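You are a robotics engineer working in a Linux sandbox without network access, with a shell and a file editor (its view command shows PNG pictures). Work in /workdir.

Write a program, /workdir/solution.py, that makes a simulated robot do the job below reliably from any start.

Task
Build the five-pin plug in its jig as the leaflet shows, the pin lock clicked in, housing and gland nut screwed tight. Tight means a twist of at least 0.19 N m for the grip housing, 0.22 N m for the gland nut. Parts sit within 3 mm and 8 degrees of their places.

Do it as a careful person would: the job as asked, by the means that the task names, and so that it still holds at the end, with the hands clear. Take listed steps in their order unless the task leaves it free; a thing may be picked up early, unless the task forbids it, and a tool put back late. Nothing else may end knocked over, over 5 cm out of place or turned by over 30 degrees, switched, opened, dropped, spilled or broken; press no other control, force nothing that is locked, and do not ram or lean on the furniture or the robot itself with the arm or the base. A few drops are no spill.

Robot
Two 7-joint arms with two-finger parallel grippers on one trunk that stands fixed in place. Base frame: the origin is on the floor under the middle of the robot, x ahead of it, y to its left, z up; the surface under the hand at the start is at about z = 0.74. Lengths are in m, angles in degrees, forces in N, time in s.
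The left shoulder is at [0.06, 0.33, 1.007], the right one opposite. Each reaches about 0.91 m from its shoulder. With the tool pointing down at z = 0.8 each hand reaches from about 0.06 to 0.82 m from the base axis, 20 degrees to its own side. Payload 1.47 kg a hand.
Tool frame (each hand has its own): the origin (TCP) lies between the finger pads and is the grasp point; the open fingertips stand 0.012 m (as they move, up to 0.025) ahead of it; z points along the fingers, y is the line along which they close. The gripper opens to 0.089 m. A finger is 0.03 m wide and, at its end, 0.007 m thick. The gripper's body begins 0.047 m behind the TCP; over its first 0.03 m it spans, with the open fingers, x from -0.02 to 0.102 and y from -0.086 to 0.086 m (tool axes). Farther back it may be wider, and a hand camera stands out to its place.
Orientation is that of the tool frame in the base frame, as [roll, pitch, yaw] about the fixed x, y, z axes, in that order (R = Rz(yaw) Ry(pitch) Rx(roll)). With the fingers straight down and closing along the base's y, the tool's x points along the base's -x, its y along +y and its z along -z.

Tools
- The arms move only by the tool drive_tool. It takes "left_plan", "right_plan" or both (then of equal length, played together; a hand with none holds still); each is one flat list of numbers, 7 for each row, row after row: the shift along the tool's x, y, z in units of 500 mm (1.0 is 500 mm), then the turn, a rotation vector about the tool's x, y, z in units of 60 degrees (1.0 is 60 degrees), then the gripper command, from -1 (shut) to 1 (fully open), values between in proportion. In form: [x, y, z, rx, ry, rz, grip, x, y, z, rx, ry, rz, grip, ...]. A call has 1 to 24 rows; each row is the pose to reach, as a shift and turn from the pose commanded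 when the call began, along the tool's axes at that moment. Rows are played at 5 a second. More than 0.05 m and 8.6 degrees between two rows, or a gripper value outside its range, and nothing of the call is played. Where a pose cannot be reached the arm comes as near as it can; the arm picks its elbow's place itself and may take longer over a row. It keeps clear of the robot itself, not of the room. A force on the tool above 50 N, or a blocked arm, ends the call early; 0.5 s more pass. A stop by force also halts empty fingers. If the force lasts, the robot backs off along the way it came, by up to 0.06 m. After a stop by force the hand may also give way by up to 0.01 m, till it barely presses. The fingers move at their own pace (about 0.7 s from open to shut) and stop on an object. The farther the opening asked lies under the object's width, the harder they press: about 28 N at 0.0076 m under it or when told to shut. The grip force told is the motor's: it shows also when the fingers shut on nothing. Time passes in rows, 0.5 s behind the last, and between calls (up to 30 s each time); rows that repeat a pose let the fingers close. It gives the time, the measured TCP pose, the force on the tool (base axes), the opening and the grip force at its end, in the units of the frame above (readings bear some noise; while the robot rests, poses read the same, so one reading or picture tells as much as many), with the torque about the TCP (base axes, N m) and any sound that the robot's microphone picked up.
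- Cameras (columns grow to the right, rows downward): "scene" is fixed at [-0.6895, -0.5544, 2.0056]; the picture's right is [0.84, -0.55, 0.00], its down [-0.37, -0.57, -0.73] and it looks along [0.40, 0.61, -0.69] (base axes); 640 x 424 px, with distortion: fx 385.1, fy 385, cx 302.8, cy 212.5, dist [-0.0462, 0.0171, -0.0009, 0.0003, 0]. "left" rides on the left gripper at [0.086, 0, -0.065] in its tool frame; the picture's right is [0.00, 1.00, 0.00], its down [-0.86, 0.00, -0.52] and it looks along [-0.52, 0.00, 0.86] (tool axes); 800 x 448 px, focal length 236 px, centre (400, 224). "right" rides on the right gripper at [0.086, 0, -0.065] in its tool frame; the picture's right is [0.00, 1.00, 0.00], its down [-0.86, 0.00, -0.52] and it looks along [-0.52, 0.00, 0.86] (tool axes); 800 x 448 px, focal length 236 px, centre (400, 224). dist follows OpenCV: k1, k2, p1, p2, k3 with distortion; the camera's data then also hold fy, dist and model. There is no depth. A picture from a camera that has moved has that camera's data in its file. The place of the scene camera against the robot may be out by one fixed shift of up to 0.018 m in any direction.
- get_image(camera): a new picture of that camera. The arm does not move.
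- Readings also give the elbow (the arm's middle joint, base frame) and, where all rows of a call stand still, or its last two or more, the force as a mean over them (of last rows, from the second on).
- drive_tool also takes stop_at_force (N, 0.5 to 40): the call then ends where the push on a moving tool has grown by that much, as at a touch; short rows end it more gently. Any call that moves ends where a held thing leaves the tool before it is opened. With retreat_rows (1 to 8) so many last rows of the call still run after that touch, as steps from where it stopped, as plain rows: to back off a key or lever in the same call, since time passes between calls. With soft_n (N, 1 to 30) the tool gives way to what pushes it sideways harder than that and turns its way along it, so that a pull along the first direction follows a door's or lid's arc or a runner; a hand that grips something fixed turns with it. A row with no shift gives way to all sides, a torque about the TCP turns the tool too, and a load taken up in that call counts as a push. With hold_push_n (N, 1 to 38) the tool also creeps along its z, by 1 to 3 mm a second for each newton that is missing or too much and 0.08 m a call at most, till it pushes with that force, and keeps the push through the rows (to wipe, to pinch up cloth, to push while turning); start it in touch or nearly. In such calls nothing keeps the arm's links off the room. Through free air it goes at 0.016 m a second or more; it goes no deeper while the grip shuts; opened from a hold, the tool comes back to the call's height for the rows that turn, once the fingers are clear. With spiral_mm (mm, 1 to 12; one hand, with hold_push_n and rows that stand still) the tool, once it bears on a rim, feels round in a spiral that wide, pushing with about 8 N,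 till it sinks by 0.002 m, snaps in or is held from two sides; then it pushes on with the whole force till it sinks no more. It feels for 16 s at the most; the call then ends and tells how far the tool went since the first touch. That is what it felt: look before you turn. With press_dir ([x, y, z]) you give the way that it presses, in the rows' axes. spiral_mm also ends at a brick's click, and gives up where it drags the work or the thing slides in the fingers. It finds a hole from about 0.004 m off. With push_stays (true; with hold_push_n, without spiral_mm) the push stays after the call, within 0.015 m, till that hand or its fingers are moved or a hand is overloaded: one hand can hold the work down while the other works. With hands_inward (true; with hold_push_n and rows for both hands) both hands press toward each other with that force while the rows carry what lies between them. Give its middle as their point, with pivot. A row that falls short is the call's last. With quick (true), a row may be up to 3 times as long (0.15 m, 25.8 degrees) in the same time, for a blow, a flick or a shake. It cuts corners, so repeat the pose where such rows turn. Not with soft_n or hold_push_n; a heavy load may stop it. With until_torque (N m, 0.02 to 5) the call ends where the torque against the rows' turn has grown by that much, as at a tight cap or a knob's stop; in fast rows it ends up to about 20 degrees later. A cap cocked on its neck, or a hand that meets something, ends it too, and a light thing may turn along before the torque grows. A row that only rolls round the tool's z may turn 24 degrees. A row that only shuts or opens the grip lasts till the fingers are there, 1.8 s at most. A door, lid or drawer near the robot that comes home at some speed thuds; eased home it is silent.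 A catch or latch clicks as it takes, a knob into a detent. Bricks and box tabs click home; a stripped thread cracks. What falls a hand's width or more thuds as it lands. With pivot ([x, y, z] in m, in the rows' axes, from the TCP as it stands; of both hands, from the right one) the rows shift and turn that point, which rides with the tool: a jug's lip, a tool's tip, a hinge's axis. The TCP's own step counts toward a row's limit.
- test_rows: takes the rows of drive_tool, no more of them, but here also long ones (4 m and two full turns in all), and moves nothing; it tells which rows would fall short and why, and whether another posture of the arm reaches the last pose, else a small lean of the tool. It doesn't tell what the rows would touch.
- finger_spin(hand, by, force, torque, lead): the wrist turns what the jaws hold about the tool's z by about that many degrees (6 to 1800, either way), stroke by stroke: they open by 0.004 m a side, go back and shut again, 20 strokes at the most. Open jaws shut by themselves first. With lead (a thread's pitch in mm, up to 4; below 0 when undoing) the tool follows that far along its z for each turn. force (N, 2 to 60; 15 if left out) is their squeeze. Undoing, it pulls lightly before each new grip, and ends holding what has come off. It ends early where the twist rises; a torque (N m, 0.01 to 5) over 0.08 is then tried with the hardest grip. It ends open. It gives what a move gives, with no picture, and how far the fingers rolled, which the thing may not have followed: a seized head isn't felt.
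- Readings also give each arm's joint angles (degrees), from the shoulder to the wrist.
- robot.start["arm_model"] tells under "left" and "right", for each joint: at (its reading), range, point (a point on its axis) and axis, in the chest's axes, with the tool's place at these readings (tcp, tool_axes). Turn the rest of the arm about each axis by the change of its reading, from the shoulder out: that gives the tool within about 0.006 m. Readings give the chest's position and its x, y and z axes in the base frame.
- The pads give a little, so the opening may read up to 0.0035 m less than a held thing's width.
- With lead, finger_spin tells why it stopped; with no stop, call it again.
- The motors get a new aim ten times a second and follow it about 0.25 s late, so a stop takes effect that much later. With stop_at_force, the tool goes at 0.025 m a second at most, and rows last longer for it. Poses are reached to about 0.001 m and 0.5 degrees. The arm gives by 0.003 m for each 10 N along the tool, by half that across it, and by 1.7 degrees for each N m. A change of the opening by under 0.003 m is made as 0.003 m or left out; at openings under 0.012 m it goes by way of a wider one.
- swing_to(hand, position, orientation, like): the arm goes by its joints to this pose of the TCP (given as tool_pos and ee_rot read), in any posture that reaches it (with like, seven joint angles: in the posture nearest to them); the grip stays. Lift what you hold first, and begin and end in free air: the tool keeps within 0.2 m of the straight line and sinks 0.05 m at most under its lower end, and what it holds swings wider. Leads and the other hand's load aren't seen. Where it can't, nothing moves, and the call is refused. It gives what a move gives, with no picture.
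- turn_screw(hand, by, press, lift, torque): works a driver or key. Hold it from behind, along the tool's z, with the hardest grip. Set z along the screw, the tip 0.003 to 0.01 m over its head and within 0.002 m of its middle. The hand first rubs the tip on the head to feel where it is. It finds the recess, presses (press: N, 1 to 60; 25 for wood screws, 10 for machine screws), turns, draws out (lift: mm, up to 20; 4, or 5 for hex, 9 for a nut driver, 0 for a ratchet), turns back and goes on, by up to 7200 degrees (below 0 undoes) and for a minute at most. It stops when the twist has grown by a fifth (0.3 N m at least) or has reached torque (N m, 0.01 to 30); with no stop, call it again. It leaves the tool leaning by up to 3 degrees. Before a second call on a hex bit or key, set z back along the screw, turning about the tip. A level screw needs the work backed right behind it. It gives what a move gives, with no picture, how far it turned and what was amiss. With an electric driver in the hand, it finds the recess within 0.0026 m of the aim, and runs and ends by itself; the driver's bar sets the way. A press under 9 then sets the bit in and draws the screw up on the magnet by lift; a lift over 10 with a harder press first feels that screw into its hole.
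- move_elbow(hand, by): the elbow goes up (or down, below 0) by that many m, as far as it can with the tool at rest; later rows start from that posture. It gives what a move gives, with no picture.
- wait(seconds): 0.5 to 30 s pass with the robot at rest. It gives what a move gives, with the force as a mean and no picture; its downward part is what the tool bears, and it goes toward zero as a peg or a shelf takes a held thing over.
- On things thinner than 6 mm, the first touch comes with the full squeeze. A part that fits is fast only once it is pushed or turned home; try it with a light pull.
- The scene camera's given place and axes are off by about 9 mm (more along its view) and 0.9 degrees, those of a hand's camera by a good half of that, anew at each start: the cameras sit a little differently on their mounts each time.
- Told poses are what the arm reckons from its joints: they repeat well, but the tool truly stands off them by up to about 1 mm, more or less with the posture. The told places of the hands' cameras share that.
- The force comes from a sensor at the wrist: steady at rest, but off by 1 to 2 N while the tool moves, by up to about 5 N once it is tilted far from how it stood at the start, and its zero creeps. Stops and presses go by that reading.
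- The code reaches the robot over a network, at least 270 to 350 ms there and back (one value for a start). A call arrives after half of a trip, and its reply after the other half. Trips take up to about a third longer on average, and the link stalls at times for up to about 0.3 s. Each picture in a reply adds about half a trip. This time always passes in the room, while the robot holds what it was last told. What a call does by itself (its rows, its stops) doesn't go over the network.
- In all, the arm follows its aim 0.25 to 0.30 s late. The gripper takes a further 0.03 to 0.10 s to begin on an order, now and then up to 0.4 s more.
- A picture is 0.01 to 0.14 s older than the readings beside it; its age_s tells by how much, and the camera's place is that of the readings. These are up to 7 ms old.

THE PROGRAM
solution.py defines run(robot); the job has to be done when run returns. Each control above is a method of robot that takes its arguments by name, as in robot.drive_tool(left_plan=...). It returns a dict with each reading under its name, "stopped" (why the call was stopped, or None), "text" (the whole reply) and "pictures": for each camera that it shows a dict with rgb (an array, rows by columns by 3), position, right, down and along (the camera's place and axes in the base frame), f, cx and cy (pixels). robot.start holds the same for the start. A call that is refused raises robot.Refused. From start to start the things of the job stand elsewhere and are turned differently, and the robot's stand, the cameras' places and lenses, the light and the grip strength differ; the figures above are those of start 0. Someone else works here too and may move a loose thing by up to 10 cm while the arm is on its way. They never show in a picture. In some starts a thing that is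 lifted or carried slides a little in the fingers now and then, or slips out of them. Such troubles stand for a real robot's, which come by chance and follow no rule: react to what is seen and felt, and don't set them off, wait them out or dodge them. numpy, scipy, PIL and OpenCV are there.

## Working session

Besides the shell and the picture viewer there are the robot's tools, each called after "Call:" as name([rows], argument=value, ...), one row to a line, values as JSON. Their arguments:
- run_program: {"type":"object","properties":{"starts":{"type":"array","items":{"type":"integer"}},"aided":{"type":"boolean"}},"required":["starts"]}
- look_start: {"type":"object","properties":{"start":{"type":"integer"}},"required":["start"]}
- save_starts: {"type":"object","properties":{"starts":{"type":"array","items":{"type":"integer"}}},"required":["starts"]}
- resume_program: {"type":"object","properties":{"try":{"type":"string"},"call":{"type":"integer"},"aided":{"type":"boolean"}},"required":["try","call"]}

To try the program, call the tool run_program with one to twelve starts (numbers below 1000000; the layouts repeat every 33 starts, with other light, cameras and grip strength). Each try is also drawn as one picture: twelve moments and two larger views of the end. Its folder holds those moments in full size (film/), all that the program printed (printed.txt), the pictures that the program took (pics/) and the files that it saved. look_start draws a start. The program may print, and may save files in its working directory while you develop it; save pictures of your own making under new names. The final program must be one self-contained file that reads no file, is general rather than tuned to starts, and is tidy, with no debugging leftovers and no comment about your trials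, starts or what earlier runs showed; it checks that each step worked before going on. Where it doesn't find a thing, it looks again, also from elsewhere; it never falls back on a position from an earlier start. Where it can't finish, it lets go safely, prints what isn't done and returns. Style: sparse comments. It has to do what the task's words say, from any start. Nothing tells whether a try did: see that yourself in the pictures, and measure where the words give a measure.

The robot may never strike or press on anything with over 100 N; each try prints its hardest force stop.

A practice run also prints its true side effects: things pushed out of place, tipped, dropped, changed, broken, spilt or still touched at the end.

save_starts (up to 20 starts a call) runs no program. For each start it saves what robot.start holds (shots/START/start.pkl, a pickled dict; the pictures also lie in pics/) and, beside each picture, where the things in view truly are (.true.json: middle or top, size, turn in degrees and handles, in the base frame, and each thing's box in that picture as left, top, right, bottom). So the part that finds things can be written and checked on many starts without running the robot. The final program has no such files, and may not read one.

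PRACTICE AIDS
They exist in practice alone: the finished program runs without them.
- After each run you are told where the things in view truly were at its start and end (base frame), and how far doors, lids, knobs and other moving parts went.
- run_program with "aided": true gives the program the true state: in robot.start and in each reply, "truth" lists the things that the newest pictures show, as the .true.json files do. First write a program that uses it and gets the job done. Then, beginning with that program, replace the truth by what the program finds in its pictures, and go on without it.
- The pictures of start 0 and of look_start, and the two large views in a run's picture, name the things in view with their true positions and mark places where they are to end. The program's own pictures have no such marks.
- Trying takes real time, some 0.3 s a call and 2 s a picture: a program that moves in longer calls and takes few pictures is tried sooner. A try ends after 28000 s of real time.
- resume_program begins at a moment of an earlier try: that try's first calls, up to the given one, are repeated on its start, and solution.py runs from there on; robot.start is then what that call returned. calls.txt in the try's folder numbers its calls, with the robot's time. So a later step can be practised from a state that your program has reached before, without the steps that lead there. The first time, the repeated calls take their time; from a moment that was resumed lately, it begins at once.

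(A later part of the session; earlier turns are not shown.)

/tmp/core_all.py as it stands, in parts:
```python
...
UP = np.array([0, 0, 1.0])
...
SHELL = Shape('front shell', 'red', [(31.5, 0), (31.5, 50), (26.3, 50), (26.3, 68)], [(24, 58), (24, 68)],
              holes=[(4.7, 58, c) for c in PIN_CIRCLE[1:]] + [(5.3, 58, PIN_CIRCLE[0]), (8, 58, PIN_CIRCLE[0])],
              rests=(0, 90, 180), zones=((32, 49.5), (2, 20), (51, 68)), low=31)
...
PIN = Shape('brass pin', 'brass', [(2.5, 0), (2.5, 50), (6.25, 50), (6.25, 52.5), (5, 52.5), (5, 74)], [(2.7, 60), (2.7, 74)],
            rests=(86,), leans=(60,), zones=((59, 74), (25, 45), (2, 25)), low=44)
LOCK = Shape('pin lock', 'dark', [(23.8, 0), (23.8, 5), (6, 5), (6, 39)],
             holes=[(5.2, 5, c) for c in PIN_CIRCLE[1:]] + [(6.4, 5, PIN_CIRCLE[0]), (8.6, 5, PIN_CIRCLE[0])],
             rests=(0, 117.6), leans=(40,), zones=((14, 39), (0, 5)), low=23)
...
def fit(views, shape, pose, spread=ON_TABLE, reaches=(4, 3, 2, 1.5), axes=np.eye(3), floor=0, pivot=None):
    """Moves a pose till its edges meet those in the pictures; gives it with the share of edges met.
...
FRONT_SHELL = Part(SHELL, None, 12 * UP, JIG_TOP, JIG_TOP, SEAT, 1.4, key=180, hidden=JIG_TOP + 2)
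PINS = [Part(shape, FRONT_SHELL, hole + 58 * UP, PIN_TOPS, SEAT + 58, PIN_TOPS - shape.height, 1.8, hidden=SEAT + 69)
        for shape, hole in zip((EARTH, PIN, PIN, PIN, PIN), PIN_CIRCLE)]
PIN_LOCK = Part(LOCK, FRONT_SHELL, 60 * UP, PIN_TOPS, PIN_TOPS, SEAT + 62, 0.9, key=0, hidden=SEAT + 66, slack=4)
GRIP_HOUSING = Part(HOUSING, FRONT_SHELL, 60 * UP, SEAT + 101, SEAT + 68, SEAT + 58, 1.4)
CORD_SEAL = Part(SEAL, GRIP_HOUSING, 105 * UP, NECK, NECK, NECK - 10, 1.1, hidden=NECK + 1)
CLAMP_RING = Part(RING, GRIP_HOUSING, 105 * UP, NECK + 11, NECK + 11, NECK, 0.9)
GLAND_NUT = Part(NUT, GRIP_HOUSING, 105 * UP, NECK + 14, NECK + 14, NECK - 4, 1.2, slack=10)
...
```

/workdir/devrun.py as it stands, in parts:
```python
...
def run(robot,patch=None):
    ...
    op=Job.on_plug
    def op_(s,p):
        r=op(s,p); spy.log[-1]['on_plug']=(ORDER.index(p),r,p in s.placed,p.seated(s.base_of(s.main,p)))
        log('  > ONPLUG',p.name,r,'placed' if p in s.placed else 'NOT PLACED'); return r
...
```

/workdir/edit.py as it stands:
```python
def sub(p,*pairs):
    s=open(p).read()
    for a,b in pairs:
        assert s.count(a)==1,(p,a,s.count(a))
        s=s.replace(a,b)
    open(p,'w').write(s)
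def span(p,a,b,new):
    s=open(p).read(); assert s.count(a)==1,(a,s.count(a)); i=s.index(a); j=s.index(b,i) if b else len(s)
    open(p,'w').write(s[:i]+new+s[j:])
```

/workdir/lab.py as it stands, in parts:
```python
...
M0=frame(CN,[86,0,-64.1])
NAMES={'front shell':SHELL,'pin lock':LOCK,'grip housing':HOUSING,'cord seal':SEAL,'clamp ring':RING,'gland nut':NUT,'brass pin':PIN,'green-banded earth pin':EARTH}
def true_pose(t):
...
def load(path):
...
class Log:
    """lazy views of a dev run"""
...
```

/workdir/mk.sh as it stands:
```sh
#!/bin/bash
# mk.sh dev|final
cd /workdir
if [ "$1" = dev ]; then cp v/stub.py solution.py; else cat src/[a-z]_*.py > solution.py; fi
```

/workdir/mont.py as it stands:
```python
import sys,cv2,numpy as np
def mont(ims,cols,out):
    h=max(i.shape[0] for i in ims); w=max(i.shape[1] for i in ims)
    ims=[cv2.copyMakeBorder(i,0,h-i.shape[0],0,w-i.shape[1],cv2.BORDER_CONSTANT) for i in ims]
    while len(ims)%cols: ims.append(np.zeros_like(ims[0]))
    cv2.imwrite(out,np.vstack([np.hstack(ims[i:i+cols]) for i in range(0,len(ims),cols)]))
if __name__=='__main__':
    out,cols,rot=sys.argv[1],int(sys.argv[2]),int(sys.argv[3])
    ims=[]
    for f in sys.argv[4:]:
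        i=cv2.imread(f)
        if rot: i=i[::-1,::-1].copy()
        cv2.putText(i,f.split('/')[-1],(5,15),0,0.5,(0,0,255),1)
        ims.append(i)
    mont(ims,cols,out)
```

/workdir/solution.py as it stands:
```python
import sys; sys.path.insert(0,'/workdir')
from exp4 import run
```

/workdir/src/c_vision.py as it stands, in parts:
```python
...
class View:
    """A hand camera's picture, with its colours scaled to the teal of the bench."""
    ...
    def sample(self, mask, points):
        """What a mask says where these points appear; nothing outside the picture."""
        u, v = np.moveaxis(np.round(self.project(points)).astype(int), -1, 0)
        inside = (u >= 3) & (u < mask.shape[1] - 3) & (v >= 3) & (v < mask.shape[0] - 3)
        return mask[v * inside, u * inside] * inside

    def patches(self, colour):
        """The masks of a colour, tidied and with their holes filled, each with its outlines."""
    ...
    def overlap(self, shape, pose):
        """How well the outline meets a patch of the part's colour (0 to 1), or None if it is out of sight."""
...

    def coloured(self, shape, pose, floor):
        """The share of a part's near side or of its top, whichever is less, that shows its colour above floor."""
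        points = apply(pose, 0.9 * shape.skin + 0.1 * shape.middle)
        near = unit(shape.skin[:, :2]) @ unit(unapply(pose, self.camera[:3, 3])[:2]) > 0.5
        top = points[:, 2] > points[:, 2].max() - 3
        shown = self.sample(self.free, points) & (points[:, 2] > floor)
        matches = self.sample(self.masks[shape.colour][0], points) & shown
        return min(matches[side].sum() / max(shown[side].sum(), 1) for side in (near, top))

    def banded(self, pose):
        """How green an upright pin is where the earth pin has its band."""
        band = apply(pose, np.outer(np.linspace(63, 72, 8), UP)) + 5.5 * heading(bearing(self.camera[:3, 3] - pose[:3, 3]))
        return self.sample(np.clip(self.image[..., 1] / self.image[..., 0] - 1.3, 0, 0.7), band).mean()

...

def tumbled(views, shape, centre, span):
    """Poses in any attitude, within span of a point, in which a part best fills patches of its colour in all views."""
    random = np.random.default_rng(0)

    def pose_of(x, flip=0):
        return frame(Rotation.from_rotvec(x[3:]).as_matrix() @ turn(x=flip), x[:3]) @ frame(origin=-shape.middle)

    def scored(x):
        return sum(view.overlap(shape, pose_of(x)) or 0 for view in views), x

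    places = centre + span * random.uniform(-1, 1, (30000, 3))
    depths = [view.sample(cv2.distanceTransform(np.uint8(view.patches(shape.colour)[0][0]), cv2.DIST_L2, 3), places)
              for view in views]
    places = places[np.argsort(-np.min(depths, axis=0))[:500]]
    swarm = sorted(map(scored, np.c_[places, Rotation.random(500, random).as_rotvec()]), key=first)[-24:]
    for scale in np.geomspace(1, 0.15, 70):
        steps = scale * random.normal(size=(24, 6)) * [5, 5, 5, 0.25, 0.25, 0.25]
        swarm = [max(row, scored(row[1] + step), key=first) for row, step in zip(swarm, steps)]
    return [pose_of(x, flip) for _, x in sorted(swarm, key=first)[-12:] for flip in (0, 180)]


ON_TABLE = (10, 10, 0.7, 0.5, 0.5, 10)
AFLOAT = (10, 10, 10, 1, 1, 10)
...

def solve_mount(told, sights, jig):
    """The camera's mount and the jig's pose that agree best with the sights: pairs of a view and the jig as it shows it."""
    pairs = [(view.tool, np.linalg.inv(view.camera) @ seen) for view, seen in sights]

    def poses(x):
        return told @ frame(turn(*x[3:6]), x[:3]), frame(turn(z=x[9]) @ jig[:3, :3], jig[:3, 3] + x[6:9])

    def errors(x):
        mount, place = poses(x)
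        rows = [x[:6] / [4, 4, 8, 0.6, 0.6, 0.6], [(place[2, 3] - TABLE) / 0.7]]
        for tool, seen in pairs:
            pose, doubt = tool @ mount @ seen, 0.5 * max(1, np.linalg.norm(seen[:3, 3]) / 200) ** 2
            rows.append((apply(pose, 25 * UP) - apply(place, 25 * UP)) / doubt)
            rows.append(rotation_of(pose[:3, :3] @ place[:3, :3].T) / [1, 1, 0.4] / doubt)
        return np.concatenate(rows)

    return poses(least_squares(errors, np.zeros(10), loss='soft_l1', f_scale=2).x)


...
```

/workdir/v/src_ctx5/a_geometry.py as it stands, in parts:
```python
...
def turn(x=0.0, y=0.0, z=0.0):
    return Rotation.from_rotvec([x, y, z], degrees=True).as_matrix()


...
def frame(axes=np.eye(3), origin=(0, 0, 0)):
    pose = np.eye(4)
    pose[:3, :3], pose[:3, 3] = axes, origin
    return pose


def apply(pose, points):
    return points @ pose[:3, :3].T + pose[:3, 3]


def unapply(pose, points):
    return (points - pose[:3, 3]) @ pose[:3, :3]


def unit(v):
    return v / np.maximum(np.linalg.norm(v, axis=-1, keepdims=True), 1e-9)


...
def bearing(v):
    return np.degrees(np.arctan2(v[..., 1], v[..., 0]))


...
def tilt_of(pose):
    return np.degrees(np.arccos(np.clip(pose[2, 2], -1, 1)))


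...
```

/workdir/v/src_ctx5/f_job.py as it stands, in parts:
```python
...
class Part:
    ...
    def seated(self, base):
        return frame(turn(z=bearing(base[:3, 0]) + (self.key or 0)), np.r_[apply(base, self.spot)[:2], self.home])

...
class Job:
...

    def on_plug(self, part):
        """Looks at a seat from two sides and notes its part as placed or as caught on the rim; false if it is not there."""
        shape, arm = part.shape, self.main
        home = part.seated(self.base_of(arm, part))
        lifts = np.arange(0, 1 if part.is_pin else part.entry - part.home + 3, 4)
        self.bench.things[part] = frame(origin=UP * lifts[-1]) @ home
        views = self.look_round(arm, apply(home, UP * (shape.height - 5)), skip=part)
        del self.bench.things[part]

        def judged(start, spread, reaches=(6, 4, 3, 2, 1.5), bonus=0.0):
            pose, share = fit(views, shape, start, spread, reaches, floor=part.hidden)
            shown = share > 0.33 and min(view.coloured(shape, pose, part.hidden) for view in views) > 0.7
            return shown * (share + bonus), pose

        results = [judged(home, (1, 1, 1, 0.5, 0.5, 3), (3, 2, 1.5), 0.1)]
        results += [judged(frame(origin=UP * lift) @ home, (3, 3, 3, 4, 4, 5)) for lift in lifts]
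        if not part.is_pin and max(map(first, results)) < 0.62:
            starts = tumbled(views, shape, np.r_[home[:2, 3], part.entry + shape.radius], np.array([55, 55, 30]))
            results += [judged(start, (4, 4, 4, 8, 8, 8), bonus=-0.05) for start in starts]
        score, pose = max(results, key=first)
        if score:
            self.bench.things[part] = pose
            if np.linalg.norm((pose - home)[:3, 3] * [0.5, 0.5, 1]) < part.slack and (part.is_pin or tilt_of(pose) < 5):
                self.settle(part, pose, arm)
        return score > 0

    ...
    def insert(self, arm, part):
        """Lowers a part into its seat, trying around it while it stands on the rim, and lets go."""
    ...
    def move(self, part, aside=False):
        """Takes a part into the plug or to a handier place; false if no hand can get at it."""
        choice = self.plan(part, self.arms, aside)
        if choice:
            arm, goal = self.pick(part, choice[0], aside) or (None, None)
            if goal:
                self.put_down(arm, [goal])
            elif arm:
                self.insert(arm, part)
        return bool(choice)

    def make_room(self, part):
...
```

```bash
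cd /workdir; cat > t12.py <<'EOF'
from lab import *
ORDER=[FRONT_SHELL,*PINS,PIN_LOCK,GRIP_HOUSING,CORD_SEAL,CLAMP_RING,GLAND_NUT]
def judge(views,part,home):
    shape=part.shape
    lifts = np.arange(0, 1 if part.is_pin else part.entry - part.home + 3, 4)
    def judged(start, spread, reaches=(6, 4, 3, 2, 1.5)):
        pose, share = fit(views, shape, start, spread, reaches, floor=part.hidden)
        return share, min(view.coloured(shape, pose, part.hidden) for view in views), pose
    a=judged(home, (1, 1, 1, 0.5, 0.5, 3), (3, 2, 1.5))
    b=max((judged(frame(origin=UP * lift) @ home, (3, 3, 3, 4, 4, 5)) for lift in lifts),key=lambda r:r[0]*(r[1]>0.7)+0.01*r[0])
    return a,b
for run in sys.argv[1:]:
    V=Log(run)
    for i,e in enumerate(V.E):
        if 'on_plug' in e:
            k,r,pl,home=e['on_plug']
            for kk in [k]+([k+1] if pl and k<10 else []):
                P=ORDER[kk]; h=home.copy()
                if kk!=k:
                    if kk in(1,2,3,4,5,6):
                        if k==0: base=home
                        else: base=frame(home[:3,:3],home[:3,3]-home[:3,:3]@ORDER[k].spot*[1,1,0])
                        h=P.seated(base)
                    else: h[2,3]=P.home
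                a,b=judge([V[i-1],V[i]],P,h)
                nm=P.name.replace('earth','green-banded earth')
                tr=[(np.linalg.norm(np.array(t['centre'])*1e3-apply(h,P.shape.middle)),t['tilt']) for t in (V[i].truth or [])+(V[i-1].truth or []) if t['name']==nm]
                d,t=min(tr) if tr else (999,0)
                print(f"{run} #{i} {P.name.replace(' ','_')} {'self' if kk==k else 'next'} d {d:.0f} t {t:.0f} tight {a[0]:.2f} {a[1]:.2f} free {b[0]:.2f} {b[1]:.2f} dz {b[2][2,3]-P.home:.1f} tilt {tilt_of(b[2]):.0f}")
EOF
(python t12.py 027_start15 027_start2 027_start24 027_start6 027_start63 027_start7 028_start0 028_start1 028_start5 > v/t12a.txt 2>&1 &) ; python t12.py 028_start8 029_start11 029_start12 029_start16 029_start17 030_start16 030_start17 030_start18 030_start19 > v/t12b.txt 2>&1; sleep 20; cat v/t12a.txt v/t12b.txt | python -c "
import sys,collections,numpy as np
G=collections.defaultdict(list)
for l in sys.stdin:
    w=l.split()
    if len(w)<15: print(l); continue
    d=float(w[5]); cls='pres' if d<7 else 'near' if d<25 and 'pin' not in w[2].split('_')[-1] else 'abs'
    G[w[2],cls].append([float(w[i]) for i in(9,10,12,13)])
    if cls=='near' or (cls=='pres' and (float(w[9])<0.55 or float(w[10])<0.8)) or (cls=='abs' and ((float(w[10])>0.6 and float(w[9])>0.3) or (float(w[13])>0.6 and float(w[12])>0.3))): print(cls,l.strip())
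for k in sorted(G): a=np.array(G[k]); print(k,len(a),a.min(0),a.max(0))
"
```

```text
pres 027_start15 #26 front_shell self d 1 t 0 tight 0.72 0.79 free 0.72 0.79 dz 1.6 tilt 0
pres 027_start2 #26 front_shell self d 3 t 0 tight 0.73 0.79 free 0.74 0.79 dz 1.4 tilt 0
pres 027_start2 #67 grip_housing self d 2 t 0 tight 0.66 0.68 free 0.67 0.75 dz 1.2 tilt 1
pres 027_start24 #26 front_shell self d 2 t 0 tight 0.69 0.79 free 0.69 0.79 dz 0.8 tilt 0
pres 027_start6 #29 front_shell self d 2 t 0 tight 0.68 0.79 free 0.67 0.71 dz 0.8 tilt 0
pres 027_start63 #36 brass_pin self d 2 t 0 tight 0.72 0.57 free 0.71 0.64 dz -0.0 tilt 4
pres 027_start63 #41 brass_pin self d 2 t 0 tight 0.82 0.50 free 0.83 0.57 dz 0.6 tilt 6
pres 027_start7 #26 front_shell self d 3 t 0 tight 0.76 0.79 free 0.76 0.86 dz 0.7 tilt 0
pres 027_start7 #70 grip_housing self d 1 t 0 tight 0.64 0.71 free 0.63 0.79 dz -0.3 tilt 0
near 028_start0 #25 front_shell self d 15 t 65 tight 0.16 0.86 free 0.18 0.86 dz -1.4 tilt 3
near 028_start0 #36 front_shell self d 15 t 65 tight 0.18 0.86 free 0.18 0.86 dz -0.4 tilt 4
near 028_start0 #48 front_shell self d 15 t 65 tight 0.18 0.86 free 0.21 0.71 dz 6.3 tilt 3
near 028_start0 #60 front_shell self d 15 t 65 tight 0.19 0.86 free 0.21 0.86 dz 1.2 tilt 3
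near 028_start0 #74 front_shell self d 15 t 65 tight 0.19 0.86 free 0.20 0.86 dz 0.7 tilt 3
near 028_start0 #86 front_shell self d 15 t 65 tight 0.17 0.86 free 0.20 0.71 dz 5.8 tilt 2
near 028_start0 #100 front_shell self d 15 t 65 tight 0.18 0.93 free 0.20 0.71 dz 8.2 tilt 4
near 028_start0 #111 front_shell self d 15 t 65 tight 0.20 0.86 free 0.20 0.86 dz -0.1 tilt 3
near 028_start0 #123 front_shell self d 15 t 65 tight 0.19 0.86 free 0.20 0.89 dz -1.6 tilt 2
near 028_start0 #135 front_shell self d 15 t 65 tight 0.19 0.93 free 0.20 0.86 dz -1.5 tilt 3
near 028_start0 #146 front_shell self d 15 t 65 tight 0.19 0.93 free 0.19 0.93 dz -1.0 tilt 2
near 028_start0 #157 front_shell self d 15 t 65 tight 0.19 0.86 free 0.20 0.86 dz -0.1 tilt 2
near 028_start0 #168 front_shell self d 15 t 65 tight 0.19 0.93 free 0.20 0.86 dz 1.1 tilt 2
near 028_start0 #180 front_shell self d 15 t 65 tight 0.18 0.93 free 0.19 0.86 dz -1.4 tilt 3
near 028_start0 #191 front_shell self d 15 t 65 tight 0.17 0.86 free 0.19 0.71 dz 6.4 tilt 3
near 028_start0 #202 front_shell self d 15 t 65 tight 0.18 0.86 free 0.23 0.89 dz -1.4 tilt 4
near 028_start0 #214 front_shell self d 15 t 65 tight 0.19 0.86 free 0.19 0.93 dz -1.8 tilt 3
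near 028_start0 #226 front_shell self d 15 t 65 tight 0.17 0.86 free 0.19 0.86 dz 1.5 tilt 3
near 028_start0 #238 front_shell self d 15 t 65 tight 0.18 0.86 free 0.21 0.86 dz -0.6 tilt 2
near 028_start0 #250 front_shell self d 15 t 65 tight 0.17 0.86 free 0.19 0.93 dz -1.0 tilt 2
pres 028_start1 #160 grip_housing self d 1 t 0 tight 0.68 0.75 free 0.68 0.71 dz -0.4 tilt 0
near 028_start5 #26 front_shell self d 14 t 27 tight 0.25 0.50 free 0.29 0.36 dz 6.3 tilt 1
pres 028_start5 #64 front_shell self d 2 t 0 tight 0.79 0.79 free 0.79 0.79 dz 1.6 tilt 0
pres 028_start8 #239 grip_housing self d 1 t 0 tight 0.65 0.71 free 0.65 0.71 dz -0.1 tilt 0
near 029_start12 #25 front_shell self d 16 t 55 tight 0.18 0.91 free 0.21 0.83 dz -1.9 tilt 4
near 029_start12 #29 front_shell self d 14 t 78 tight 0.16 0.85 free 0.23 0.86 dz 10.0 tilt 3
near 029_start17 #25 front_shell self d 13 t 60 tight 0.19 0.79 free 0.19 0.79 dz 0.2 tilt 3
near 029_start17 #29 front_shell self d 13 t 62 tight 0.21 0.79 free 0.20 0.79 dz 2.7 tilt 3
near 030_start16 #25 front_shell self d 14 t 79 tight 0.19 0.88 free 0.23 0.92 dz 6.8 tilt 4
pres 030_start16 #33 front_shell self d 2 t 0 tight 0.81 0.79 free 0.81 0.79 dz 1.1 tilt 0
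pres 030_start16 #112 grip_housing self d 1 t 0 tight 0.71 0.64 free 0.73 0.71 dz -0.3 tilt 0
near 030_start17 #25 front_shell self d 13 t 62 tight 0.19 0.79 free 0.18 0.83 dz 3.5 tilt 4
abs 030_start17 #169 brass_pin next d 18 t 0 tight 0.50 0.70 free 0.53 0.80 dz 1.6 tilt 2
abs 030_start17 #174 brass_pin self d 14 t 3 tight 0.66 0.86 free 0.52 1.00 dz -0.4 tilt 7
abs 030_start17 #186 pin_lock self d 27 t 0 tight 0.42 0.63 free 0.44 0.43 dz 4.9 tilt 1
abs 030_start17 #189 pin_lock self d 27 t 0 tight 0.41 0.63 free 0.44 0.61 dz 0.2 tilt 4
abs 030_start17 #192 pin_lock self d 27 t 0 tight 0.38 0.63 free 0.38 0.71 dz 1.9 tilt 4
near 030_start18 #25 front_shell self d 14 t 79 tight 0.16 1.00 free 0.21 0.71 dz 12.1 tilt 1
pres 030_start18 #33 front_shell self d 2 t 0 tight 0.72 0.64 free 0.71 0.64 dz 1.3 tilt 0
pres 030_start18 #566 grip_housing self d 1 t 0 tight 0.66 0.71 free 0.64 0.71 dz -0.2 tilt 0
near 030_start19 #25 front_shell self d 13 t 79 tight 0.17 0.90 free 0.17 0.86 dz 9.4 tilt 3
near 030_start19 #40 front_shell self d 13 t 79 tight 0.15 0.90 free 0.19 0.79 dz 12.6 tilt 3
near 030_start19 #43 front_shell self d 13 t 79 tight 0.15 0.90 free 0.18 0.82 dz 12.7 tilt 4
near 030_start19 #47 front_shell self d 13 t 81 tight 0.15 0.95 free 0.19 0.90 dz 13.4 tilt 4
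near 030_start19 #51 front_shell self d 13 t 81 tight 0.14 0.93 free 0.17 0.85 dz 6.4 tilt 5
near 030_start19 #54 front_shell self d 13 t 81 tight 0.14 0.93 free 0.18 0.93 dz 12.5 tilt 4
near 030_start19 #58 front_shell self d 13 t 79 tight 0.16 0.90 free 0.19 0.86 dz 12.9 tilt 3
near 030_start19 #61 front_shell self d 13 t 79 tight 0.17 0.90 free 0.19 0.89 dz 10.3 tilt 4
near 030_start19 #68 front_shell self d 13 t 79 tight 0.16 0.90 free 0.19 0.89 dz 12.7 tilt 5
near 030_start19 #75 front_shell self d 13 t 79 tight 0.17 0.90 free 0.22 0.94 dz 10.6 tilt 5
near 030_start19 #79 front_shell self d 13 t 78 tight 0.15 0.85 free 0.20 0.79 dz 11.9 tilt 2
near 030_start19 #83 front_shell self d 13 t 79 tight 0.14 0.90 free 0.19 0.78 dz 21.4 tilt 5
('brass_pin', 'abs') 87 [0.14 0.   0.2  0.  ] [0.66 0.86 0.53 1.  ]
('brass_pin', 'pres') 46 [0.58 0.5  0.63 0.57] [0.92 1.   0.93 1.  ]
('clamp_ring', 'abs') 17 [0.32 0.   0.39 0.  ] [0.59 0.08 0.58 0.07]
('clamp_ring', 'pres') 9 [0.72 1.   0.72 1.  ] [0.9 1.  0.9 1. ]
('cord_seal', 'abs') 17 [0.33 0.3  0.5  0.  ] [0.82 0.5  0.79 0.5 ]
('cord_seal', 'pres') 8 [0.62 1.   0.74 1.  ] [0.87 1.   0.87 1.  ]
('earth_pin', 'abs') 20 [0.15 0.   0.29 0.  ] [0.47 0.21 0.49 0.18]
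('earth_pin', 'pres') 11 [0.67 1.   0.71 1.  ] [0.83 1.   0.88 1.  ]
('front_shell', 'abs') 7 [0.2  0.   0.22 0.  ] [0.26 0.43 0.3  0.43]
('front_shell', 'near') 40 [0.14 0.5  0.17 0.36] [0.25 1.   0.29 0.94]
('front_shell', 'pres') 12 [0.68 0.64 0.67 0.64] [0.81 0.93 0.81 0.86]
('gland_nut', 'abs') 11 [0.14 0.   0.17 0.  ] [0.26 0.   0.35 0.  ]
('gland_nut', 'pres') 9 [0.76 1.   0.75 1.  ] [0.9 1.  0.9 1. ]
('grip_housing', 'abs') 17 [0.15 0.   0.19 0.  ] [0.31 0.11 0.35 0.16]
('grip_housing', 'pres') 10 [0.58 0.64 0.57 0.71] [0.71 1.   0.73 1.  ]
('pin_lock', 'abs') 24 [0.38 0.07 0.38 0.  ] [0.58 0.63 0.58 0.71]
('pin_lock', 'pres') 10 [0.6  0.86 0.56 0.71] [0.75 1.   0.73 1.  ]
```

```bash
cd /workdir; cat > /tmp/e2.py <<'EOF'
from edit import *
span('src/c_vision.py','    def coloured(self','    def banded(', '''    def coloured(self, shape, pose, floor):
        """The share of a part's near side, above floor, that shows its colour. Holes look dark too, so then the top must."""
        points = apply(pose, 0.9 * shape.skin + 0.1 * shape.middle)
        sides = [unit(shape.skin[:, :2]) @ unit(unapply(pose, self.camera[:3, 3])[:2]) > 0.5]
        if shape.colour == 'dark':
            sides.append(points[:, 2] > points[:, 2].max() - 3)
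        shown = self.sample(self.free, points) & (points[:, 2] > floor)
        matches = self.sample(self.masks[shape.colour][0], points) & shown
        return min(matches[side].sum() / max(shown[side].sum(), 1) for side in sides)

''')
EOF
PYTHONPATH=. python /tmp/e2.py
cat > t13.py <<'EOF'
from lab import *
C=pickle.load(open('v/tumbled.pkl','rb'))
def mk(d): v=View.__new__(View); v.__dict__=d; return v
for run,name,vs,t,home in C:
    views=[mk(d) for d in vs]; shape=NAMES[name]; t0=time.time()
    c=np.r_[home[:2,3],(774 if shape is SHELL else 834)+shape.radius]; span=np.array([55,55,30])
    if shape is PIN and t['centre'][2]<0.8: c=np.r_[home[:2,3],760]; span=np.array([90,90,20])
    res=[]
    for st in tumbled(views,shape,c,span):
        p,s=fit(views,shape,st,(4,4,4,8,8,8),(6,4,3,2,1.5),floor=776 if shape is SHELL else 818 if shape is LOCK else 0)
        res.append((s,min(v.overlap(shape,p) or 0 for v in views),p,min(v.coloured(shape,p,0) for v in views)))
    res.sort(key=lambda r:-r[0])
    print(run,name,t['tilt'],round(t['yaw']),' | '.join(f"{s:.2f} {o:.2f} c{c:.2f} t{tilt_of(p):.0f} d{bearing(p[:3,2]):.0f} {np.abs(apply(p,shape.middle)-np.array(t['centre'])*1e3).max():.0f}" for s,o,p,c in res[:4]),round(time.time()-t0))
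EOF
python t13.py
```

```text
028_start0 front shell 65 -79 0.66 0.95 c1.00 t65 d29 2 | 0.66 0.94 c1.00 t65 d29 2 | 0.66 0.95 c1.00 t65 d29 2 | 0.65 0.94 c1.00 t65 d29 2 2
028_start5 front shell 27 -91 0.77 0.78 c0.95 t154 d113 16 | 0.73 0.79 c0.95 t155 d114 15 | 0.69 0.89 c1.00 t26 d-67 2 | 0.67 0.82 c1.00 t158 d115 15 2
029_start12 front shell 55 -120 0.59 0.94 c1.00 t53 d-58 2 | 0.59 0.94 c1.00 t53 d-58 2 | 0.58 0.94 c1.00 t53 d-58 2 | 0.57 0.94 c1.00 t53 d-58 2 1
029_start17 front shell 60 -116 0.81 0.93 c1.00 t61 d-67 2 | 0.81 0.93 c1.00 t61 d-67 2 | 0.81 0.93 c1.00 t61 d-67 2 | 0.80 0.94 c1.00 t61 d-67 2 2
030_start16 front shell 79 -132 0.79 0.97 c1.00 t79 d-50 2 | 0.79 0.97 c0.95 t79 d-50 2 | 0.78 0.97 c1.00 t79 d-50 2 | 0.76 0.97 c1.00 t79 d-50 2 2
030_start17 front shell 62 -115 0.80 0.94 c1.00 t62 d-65 1 | 0.79 0.94 c1.00 t62 d-65 2 | 0.79 0.94 c1.00 t62 d-65 2 | 0.79 0.94 c1.00 t62 d-65 2 2
030_start18 front shell 79 -141 0.73 0.94 c1.00 t79 d-61 2 | 0.72 0.94 c0.86 t79 d-61 2 | 0.72 0.94 c1.00 t79 d-61 2 | 0.72 0.94 c1.00 t79 d-61 1 2
030_start19 front shell 79 -96 0.68 0.88 c1.00 t79 d-76 2 | 0.68 0.88 c1.00 t79 d-76 2 | 0.67 0.88 c1.00 t78 d-76 2 | 0.67 0.88 c1.00 t79 d-76 2 2
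030_start17 pin lock 0 -95 0.82 0.72 c0.86 t180 d101 33 | 0.81 0.72 c0.97 t180 d95 33 | 0.81 0.72 c0.93 t180 d112 33 | 0.81 0.72 c0.93 t180 d110 33 1
030_start17 brass pin 107 16 0.66 0.66 c0.93 t82 d-115 9 | 0.61 0.58 c0.97 t159 d-139 6 | 0.58 0.68 c0.93 t79 d-114 7 | 0.58 0.67 c0.99 t78 d-115 10 1
030_start18 brass pin 107 -93 0.55 0.53 c0.76 t100 d4 2 | 0.48 0.31 c0.52 t86 d-178 4 | 0.48 0.48 c0.90 t143 d-163 160 | 0.48 0.48 c0.90 t144 d-163 160 1
028_start8 brass pin 78 -146 0.58 0.47 c0.75 t97 d-92 6 | 0.52 0.19 c0.23 t143 d-75 18 | 0.51 0.36 c0.48 t131 d89 21 | 0.49 0.48 c0.48 t120 d84 26 1
```

```bash
cd /workdir; cat > /tmp/e3.py <<'EOF'
from edit import *
span('src/c_vision.py','def tumbled(','ON_TABLE =','')
sub('src/c_vision.py',('def solve_mount(','''def tumbled(views, shape, centre, span, floor):
    """The pose in any attitude, within span of a point, in which a part best fills a patch of its colour in all views."""
    random = np.random.default_rng(0)

    def pose_of(x, flip=0):
        return frame(Rotation.from_rotvec(x[3:]).as_matrix() @ turn(x=flip), x[:3]) @ frame(origin=-shape.middle)

    def overlap(pose):
        return np.mean([view.overlap(shape, pose) or 0 for view in views])

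    def scored(x):
        return overlap(pose_of(x)), x

    places = centre + span * random.uniform(-1, 1, (30000, 3))
    depths = [view.sample(cv2.distanceTransform(np.uint8(view.patches(shape.colour)[0][0]), cv2.DIST_L2, 3), places)
              for view in views]
    places = places[np.argsort(-np.min(depths, axis=0))[:500]]
    swarm = sorted(map(scored, np.c_[places, Rotation.random(500, random).as_rotvec()]), key=first)[-24:]
    for scale in np.geomspace(1, 0.15, 70):
        steps = scale * random.normal(size=(24, 6)) * [5, 5, 5, 0.25, 0.25, 0.25]
        swarm = [max(row, scored(row[1] + step), key=first) for row, step in zip(swarm, steps)]
    fits = [fit(views, shape, pose_of(x, flip), (4, 4, 4, 8, 8, 8), (6, 4, 3, 2, 1.5), floor=floor)
            for _, x in sorted(swarm, key=first)[-12:] for flip in (0, 180)]
    return max(fits, key=lambda row: row[1] + 2 * overlap(row[0]) + 0.12 * row[0][2, 2])[0]


def solve_mount('''))
sub('src/f_job.py',
('''    def on_plug(self, part):
        """Looks at a seat from two sides and notes its part as placed or as caught on the rim; false if it is not there."""
''','''    def on_plug(self, part, least=0.5):
        """Looks at a seat from two sides and notes its part as placed or as caught on the rim; false if it is not there."""
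'''),
('''            shown = share > 0.33 and min(view.coloured(shape, pose, part.hidden) for view in views) > 0.7
            return shown * (share + bonus), pose
''','''            coloured = min(view.coloured(shape, pose, part.hidden) for view in views)
            sunk = apply(home, shape.middle)[2] - apply(pose, shape.middle)[2]
            return (share + bonus) * (share > least and coloured > 0.7 and sunk < 8), pose
'''),
('''            starts = tumbled(views, shape, np.r_[home[:2, 3], part.entry + shape.radius], np.array([55, 55, 30]))
            results += [judged(start, (4, 4, 4, 8, 8, 8), bonus=-0.05) for start in starts]
''','''            start = tumbled(views, shape, np.r_[home[:2, 3], part.entry + shape.radius], np.array([55, 55, 30]), part.hidden)
            results.append(judged(start, (2, 2, 2, 4, 4, 4), (2, 1.5), -0.05))
'''),
('''                self.insert(arm, part)
''','''                self.insert(arm, part)
                self.on_plug(part, least=0.33)
'''))
EOF
PYTHONPATH=. python /tmp/e3.py
sed -i 's/def op_(s,p):/def op_(s,p,**k):/; s/r=op(s,p);/r=op(s,p,**k);/' devrun.py
cat > t13.py <<'EOF'
from lab import *
C=pickle.load(open('v/tumbled.pkl','rb'))
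def mk(d): v=View.__new__(View); v.__dict__=d; return v
for run,name,vs,t,home in C:
    views=[mk(d) for d in vs]; shape=NAMES[name]; t0=time.time()
    c=np.r_[home[:2,3],(774 if shape is SHELL else 834)+shape.radius]; span=np.array([55,55,30])
    if shape is PIN and t['centre'][2]<0.8: c=np.r_[home[:2,3],760]; span=np.array([90,90,20])
    fl=776 if shape is SHELL else 818 if shape is LOCK else 0
    p,s=fit(views,shape,tumbled(views,shape,c,span,fl),(2,2,2,4,4,4),(2,1.5),floor=fl)
    print(run,name,t['tilt'],round(t['yaw']),f"{s:.2f} {min(v.overlap(shape,p) or 0 for v in views):.2f} c{min(v.coloured(shape,p,fl) for v in views):.2f} t{tilt_of(p):.0f} d{bearing(p[:3,2]):.0f}",apply(p,shape.middle)-np.array(t['centre'])*1e3,round(time.time()-t0))
EOF
python t13.py
```

```text
028_start0 front shell 65 -79 0.65 0.95 c1.00 t65 d29 [ 1.72 -1.14 -0.93] 1
028_start5 front shell 27 -91 0.69 0.89 c1.00 t26 d-67 [2.18 0.38 0.63] 1
029_start12 front shell 55 -120 0.59 0.94 c1.00 t53 d-58 [ 1.74 -0.51 -0.72] 2
029_start17 front shell 60 -116 0.80 0.93 c1.00 t61 d-67 [1.77 0.28 0.11] 2
030_start16 front shell 79 -132 0.79 0.96 c0.93 t79 d-50 [ 0.53  0.5  -1.82] 1
030_start17 front shell 62 -115 0.79 0.94 c1.00 t62 d-65 [ 1.52  0.24 -0.21] 1
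030_start18 front shell 79 -141 0.71 0.94 c1.00 t79 d-61 [ 1.13  0.62 -1.53] 1
030_start19 front shell 79 -96 0.63 0.88 c1.00 t79 d-76 [ 2.04 -0.25  0.85] 1
030_start17 pin lock 0 -95 0.74 0.74 c0.93 t0 d-132 [-0.2  -0.15  1.1 ] 1
030_start17 brass pin 107 16 0.57 0.68 c0.93 t79 d-114 [-2.33 -1.36 -6.96] 1
030_start18 brass pin 107 -93 0.53 0.53 c0.74 t100 d4 [-1.88 -0.19  1.8 ] 1
028_start8 brass pin 78 -146 0.53 0.45 c0.70 t97 d-92 [ 0.14 -5.93 -2.08] 1
```

```bash
cd /workdir; python - <<'EOF'
import json,glob
f=sorted(glob.glob('shots/0/pics/*scene*.true.json')+glob.glob('shots/0/*scene*.true.json'))
print(f)
for t in json.load(open(f[0])):
    print({k:v for k,v in t.items() if k!='box'})
EOF
ls runs/027_start2; grep -h -i -o "someone[^.]*\." runs/*/*.txt 2>/dev/null | sort | uniq -c | head; awk 'length>128' src/*.py | wc -l; awk 'length>120' src/*.py | wc -l
```

```text
['shots/0/pics/000_scene.true.json']
calls.txt
dev.txt
film
film.png
log.pkl
pics
printed.txt
solution.py
10
36Traceback (most recent call last):
  File "<stdin>", line 5, in <module>
AttributeError: 'str' object has no attribute 'items'
```

```bash
cd /workdir; python - <<'EOF'
import json,glob
d=json.load(open('shots/0/pics/000_scene.true.json'))
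for k,v in d.items():
    if isinstance(v,list):
        for t in v: print({k:v for k,v in t.items() if k!='box'} if isinstance(t,dict) else t)
    else: print(k,v)
EOF
python - <<'EOF'
import pickle,glob,numpy as np
for r in sorted(glob.glob('/workdir/runs/02[2-9]*/log.pkl')+glob.glob('/workdir/runs/030*/log.pkl')):
    E=pickle.load(open(r,'rb'))['log']; P={}
    for e in E:
        for t in e['truth'] or []:
            if 'rack' in t['name'] or 'leaflet' in t['name'] or 'jig' in t['name']: P.setdefault(t['name'],[]).append(t.get('centre') or t.get('top'))
    print(r.split('/')[3],{k[:8]:round(float(np.ptp(np.array(v),axis=0).max()*1e3)) for k,v in P.items()},end='; ')
EOF
```

```text
time_s 0.0
{'name': 'front shell', 'centre': [0.486, 0.105, 0.774], 'size': [0.063, 0.067, 0.068], 'yaw': -165.0, 'tilt': 0, 'foot_top_z': [0.74, 0.808]}
{'name': 'brass pin', 'centre': [0.7, 0.37, 0.783], 'size': [0.013, 0.013, 0.074], 'yaw': -90.0, 'tilt': 0, 'foot_top_z': [0.746, 0.82]}
{'name': 'brass pin', 'centre': [0.7, 0.34, 0.783], 'size': [0.013, 0.013, 0.074], 'yaw': -90.0, 'tilt': 0, 'foot_top_z': [0.746, 0.82]}
{'name': 'green-banded earth pin', 'centre': [0.7, 0.31, 0.785], 'size': [0.015, 0.015, 0.079], 'yaw': -90.0, 'tilt': 0, 'foot_top_z': [0.746, 0.825]}
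{'name': 'brass pin', 'centre': [0.7, 0.28, 0.783], 'size': [0.013, 0.013, 0.074], 'yaw': -90.0, 'tilt': 0, 'foot_top_z': [0.746, 0.82]}
{'name': 'brass pin', 'centre': [0.7, 0.25, 0.783], 'size': [0.013, 0.013, 0.074], 'yaw': -90.0, 'tilt': 0, 'foot_top_z': [0.746, 0.82]}
{'name': 'cord seal', 'centre': [0.571, -0.288, 0.75], 'size': [0.024, 0.024, 0.021], 'yaw': -40.0, 'tilt': 0, 'foot_top_z': [0.74, 0.761]}
{'name': 'clamp ring', 'centre': [0.811, -0.118, 0.747], 'size': [0.031, 0.031, 0.014], 'yaw': -174.0, 'tilt': 0, 'foot_top_z': [0.74, 0.754]}
{'name': 'pin lock', 'centre': [0.758, -0.209, 0.76], 'size': [0.048, 0.048, 0.039], 'yaw': -27.0, 'tilt': 0, 'foot_top_z': [0.74, 0.779]}
{'name': 'grip housing', 'centre': [0.496, -0.2, 0.766], 'size': [0.061, 0.061, 0.105], 'yaw': -85.0, 'tilt': 99, 'foot_top_z': [0.728, 0.805]}
{'name': 'gland nut', 'centre': [0.626, -0.13, 0.756], 'size': [0.042, 0.042, 0.032], 'yaw': -93.0, 'tilt': 0, 'foot_top_z': [0.74, 0.772]}
022_start0 {'leaflet': 0}; 022_start1 {'leaflet': 0}; 022_start3 {'leaflet': 0}; 022_start4 {'leaflet': 0}; 023_start0 {'leaflet': 0}; 023_start1 {'leaflet': 0}; 023_start4 {'leaflet': 0}; 023_start5 {'leaflet': 0}; 023_start6 {'leaflet': 0}; 023_start7 {'leaflet': 0}; 024_start1 {'leaflet': 0}; 024_start5 {'leaflet': 0}; 024_start6 {'leaflet': 0}; 024_start8 {'leaflet': 0}; 025_start1 {'leaflet': 0}; 025_start15 {'leaflet': 0}; 025_start5 {'leaflet': 0}; 025_start6 {'leaflet': 0}; 025_start8 {'leaflet': 0}; 025_start9 {'leaflet': 0}; 027_start15 {'leaflet': 0}; 027_start2 {'leaflet': 0}; 027_start24 {'leaflet': 0}; 027_start6 {'leaflet': 0}; 027_start63 {'leaflet': 0}; 027_start7 {'leaflet': 0}; 028_start0 {'leaflet': 0}; 028_start1 {'leaflet': 0}; 028_start5 {'leaflet': 0}; 028_start8 {'leaflet': 0}; 029_start11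 {'leaflet': 0}; 029_start12 {'leaflet': 0}; 029_start16 {'leaflet': 0}; 029_start17 {'leaflet': 0}; 030_start16 {'leaflet': 0}; 030_start17 {'leaflet': 0}; 030_start18 {'leaflet': 0}; 030_start19 {'leaflet': 0}; 
```

```bash
cd /workdir; awk 'length>120{print FILENAME":"FNR": "$0}' src/*.py | sed 's/^src\///'; python -m pyflakes --version 2>&1 | head -1
```

```text
b_shapes.py:78: JIG = Shape('jig', 'dark', [(45.5, 12), (45.5, 34)], [(32.3, 12), (32.3, 32.5), (33.8, 34)], lines=rectangle(55, 65, 12))
b_shapes.py:82: EARTH = Shape('earth pin', 'brass', [(3.5, 0), (3.5, 55), (7.5, 55), (7.5, 57.5), (6, 57.5), (6, 79)], [(4, 62), (4, 79)],
b_shapes.py:84: PIN = Shape('brass pin', 'brass', [(2.5, 0), (2.5, 50), (6.25, 50), (6.25, 52.5), (5, 52.5), (5, 74)], [(2.7, 60), (2.7, 74)],
b_shapes.py:90:                 [(27.7, 0), (27.7, 20), (12.7, 85), (12.7, 105)], rests=(99.4, 0, 180), zones=((52, 78), (4, 29), (87, 105)), low=30)
b_shapes.py:91: SEAL = Shape('cord seal', 'dark', [(12, 0), (12, 20.5)], [(6.3, 0), (6.3, 20.5)], rests=(0, 90), zones=((3, 20.5),), low=10.5)
b_shapes.py:92: RING = Shape('clamp ring', 'brass', [(15.6, 0), (15.6, 14)], [(13.5, 0), (12.3, 1.4), (12.3, 14)], rests=(0, 90), zones=((3, 14),), low=2)
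c_vision.py:94:         """The share of a part's near side, above floor, that shows its colour. Holes look dark too, so then the top must."""
c_vision.py:105:         band = apply(pose, np.outer(np.linspace(63, 72, 8), UP)) + 5.5 * heading(bearing(self.camera[:3, 3] - pose[:3, 3]))
c_vision.py:224:     """The pose in any attitude, within span of a point, in which a part best fills a patch of its colour in all views."""
c_vision.py:250:     """The camera's mount and the jig's pose that agree best with the sights: pairs of a view and the jig as it shows it."""
d_arm.py:43:         return frame(Rotation.from_euler('xyz', self.read('ee_rot'), degrees=True).as_matrix(), 1000 * self.read('tool_pos'))
d_arm.py:66:         twist = np.degrees(np.arccos(np.clip((unit(np.cross(forearm, z)) * heading(bearing(wrist) + 90)).sum(-1), -1, 1)))
d_arm.py:79:         return np.max([1 + (stretch - self.STRETCH) / 25, 1 + (twist - 115) / 40, 1 + (20 - bend) / 15, 1 + (bend - 140) / 30,
d_arm.py:92:         self.aim = frame(turn(*np.clip(swing, -slack / 2, slack / 2)) @ pose[:3, :3], pose[:3, 3] + np.clip(shift, -slack, slack))
d_arm.py:99:         reason = self.link.call('drive_tool', **{self.side + '_plan': list(map(float, rows))}, **options)['stopped'] or ''
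d_arm.py:169:             heights = [top + lift for lift in (-40, 0, 30, 65, 110, 170)] + [end[2] + lift for lift in (15, 40, 80) if many]
d_arm.py:226:             self.link.call('swing_to', hand=self.side, position=list(way[:3] / 1000), orientation=[180, 0, 40 * self.sign],
e_plan.py:21:     """Where a part's foot is to go. With a key its x (if lying, its axis) has to point that way; lift is the room needed above."""
e_plan.py:54:     """The ways at which the pads take enough of a zone without reaching below low, with a cost for each, and its width."""
e_plan.py:60:         choices = bearing(axis) + np.array([0, 180]), np.arange(-70, 71, 5), (0, 8, -8, 16, -16, 25, -25), (0, 7, 14, -12)
e_plan.py:92:             costs = fitness[start:start + 120] + rate(arm, ways, hand_points(opening_for(width)), bench, (0, 20, HOVER), part)
e_plan.py:139:         places = middle + np.outer(((skin - middle) @ ahead).min() - backs, ahead) + np.outer(sides, heading(angle + 90))
e_plan.py:145:             costs = rate(arm, starts, body, bench, (0, 20, HOVER), least=1.5) + 0.2 * (abs(pitches) + abs(sides) + backs) - 4 * gain
f_job.py:99:         for roll, pitch, distance in ((-30, 20, 110), (-105, 0, 90), (-180, -20, 110), (-180, 0, 150), (-255, 0, 90), (-330, 0, 100)):
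f_job.py:104:             sights.append((view, *max((fit([view], JIG, start, AFLOAT, (8, 6, 4, 3, 2)) for start in starts), key=second)))
f_job.py:191:         """Looks at a seat from two sides and notes its part as placed or as caught on the rim; false if it is not there."""
f_job.py:208:             start = tumbled(views, shape, np.r_[home[:2, 3], part.entry + shape.radius], np.array([55, 55, 30]), part.hidden)
f_job.py:233:                 results.append((share + (view.overlap(shape, pose) or 0) + 0.05 * (pose[:3, 2] @ believed[:3, 2] > 0.98), pose))
f_job.py:247:         room = cv2.distanceTransform((self.map.bare > 0.9).astype(np.uint8), cv2.DIST_L2, 5)[::5, ::5].ravel() * self.map.CELL
f_job.py:270:             return choose_grasp(arms, self.bench, part, pose, part.goal(self.base_of(arms[0], part), part.lowest), final=True)
f_job.py:301:         arm.travel(viewpoint(arm, self.bench, point, grasp.way[3] + np.array([-70, 70]), part, distance=100), self.bench, 5.0)
f_job.py:343:             slid, met = fit([view], part.shape, start, (0.3, 0.4, 4, 0.3, 4, 4 if keyed else 0.3), (5, 3, 2, 1.5), axes, pivot=pads)
f_job.py:365:         self.bench.things[part] = shape.resting(apply(pose, shape.middle), tilt, bearing(pose[:3, 2] if tilt % 180 else pose[:3, 0]))
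f_job.py:390:         way, cost = choose_place(arm, self.bench, part, arm.load[1], arm.opening, part.goal(self.base_of(arm, part), part.lowest))
f_job.py:498:         """Screws a part down till it holds the twist; the fingertips take it at grip over its foot, which ends at foot."""
f_job.py:536:                 tilts = sorted(part.shape.rests + part.shape.leans, key=lambda tilt: abs(tilt - tilt_of(arm.pose @ arm.load[1])))
python3.13: No module named pyflakes
```

```bash
cd /workdir; ./mk.sh dev; cat solution.py; rm -rf runs/0[01]* runs/02[0-4]*; python -c "import lab"
```

```text
import sys; sys.path.insert(0,'/workdir')
from devrun import run
```

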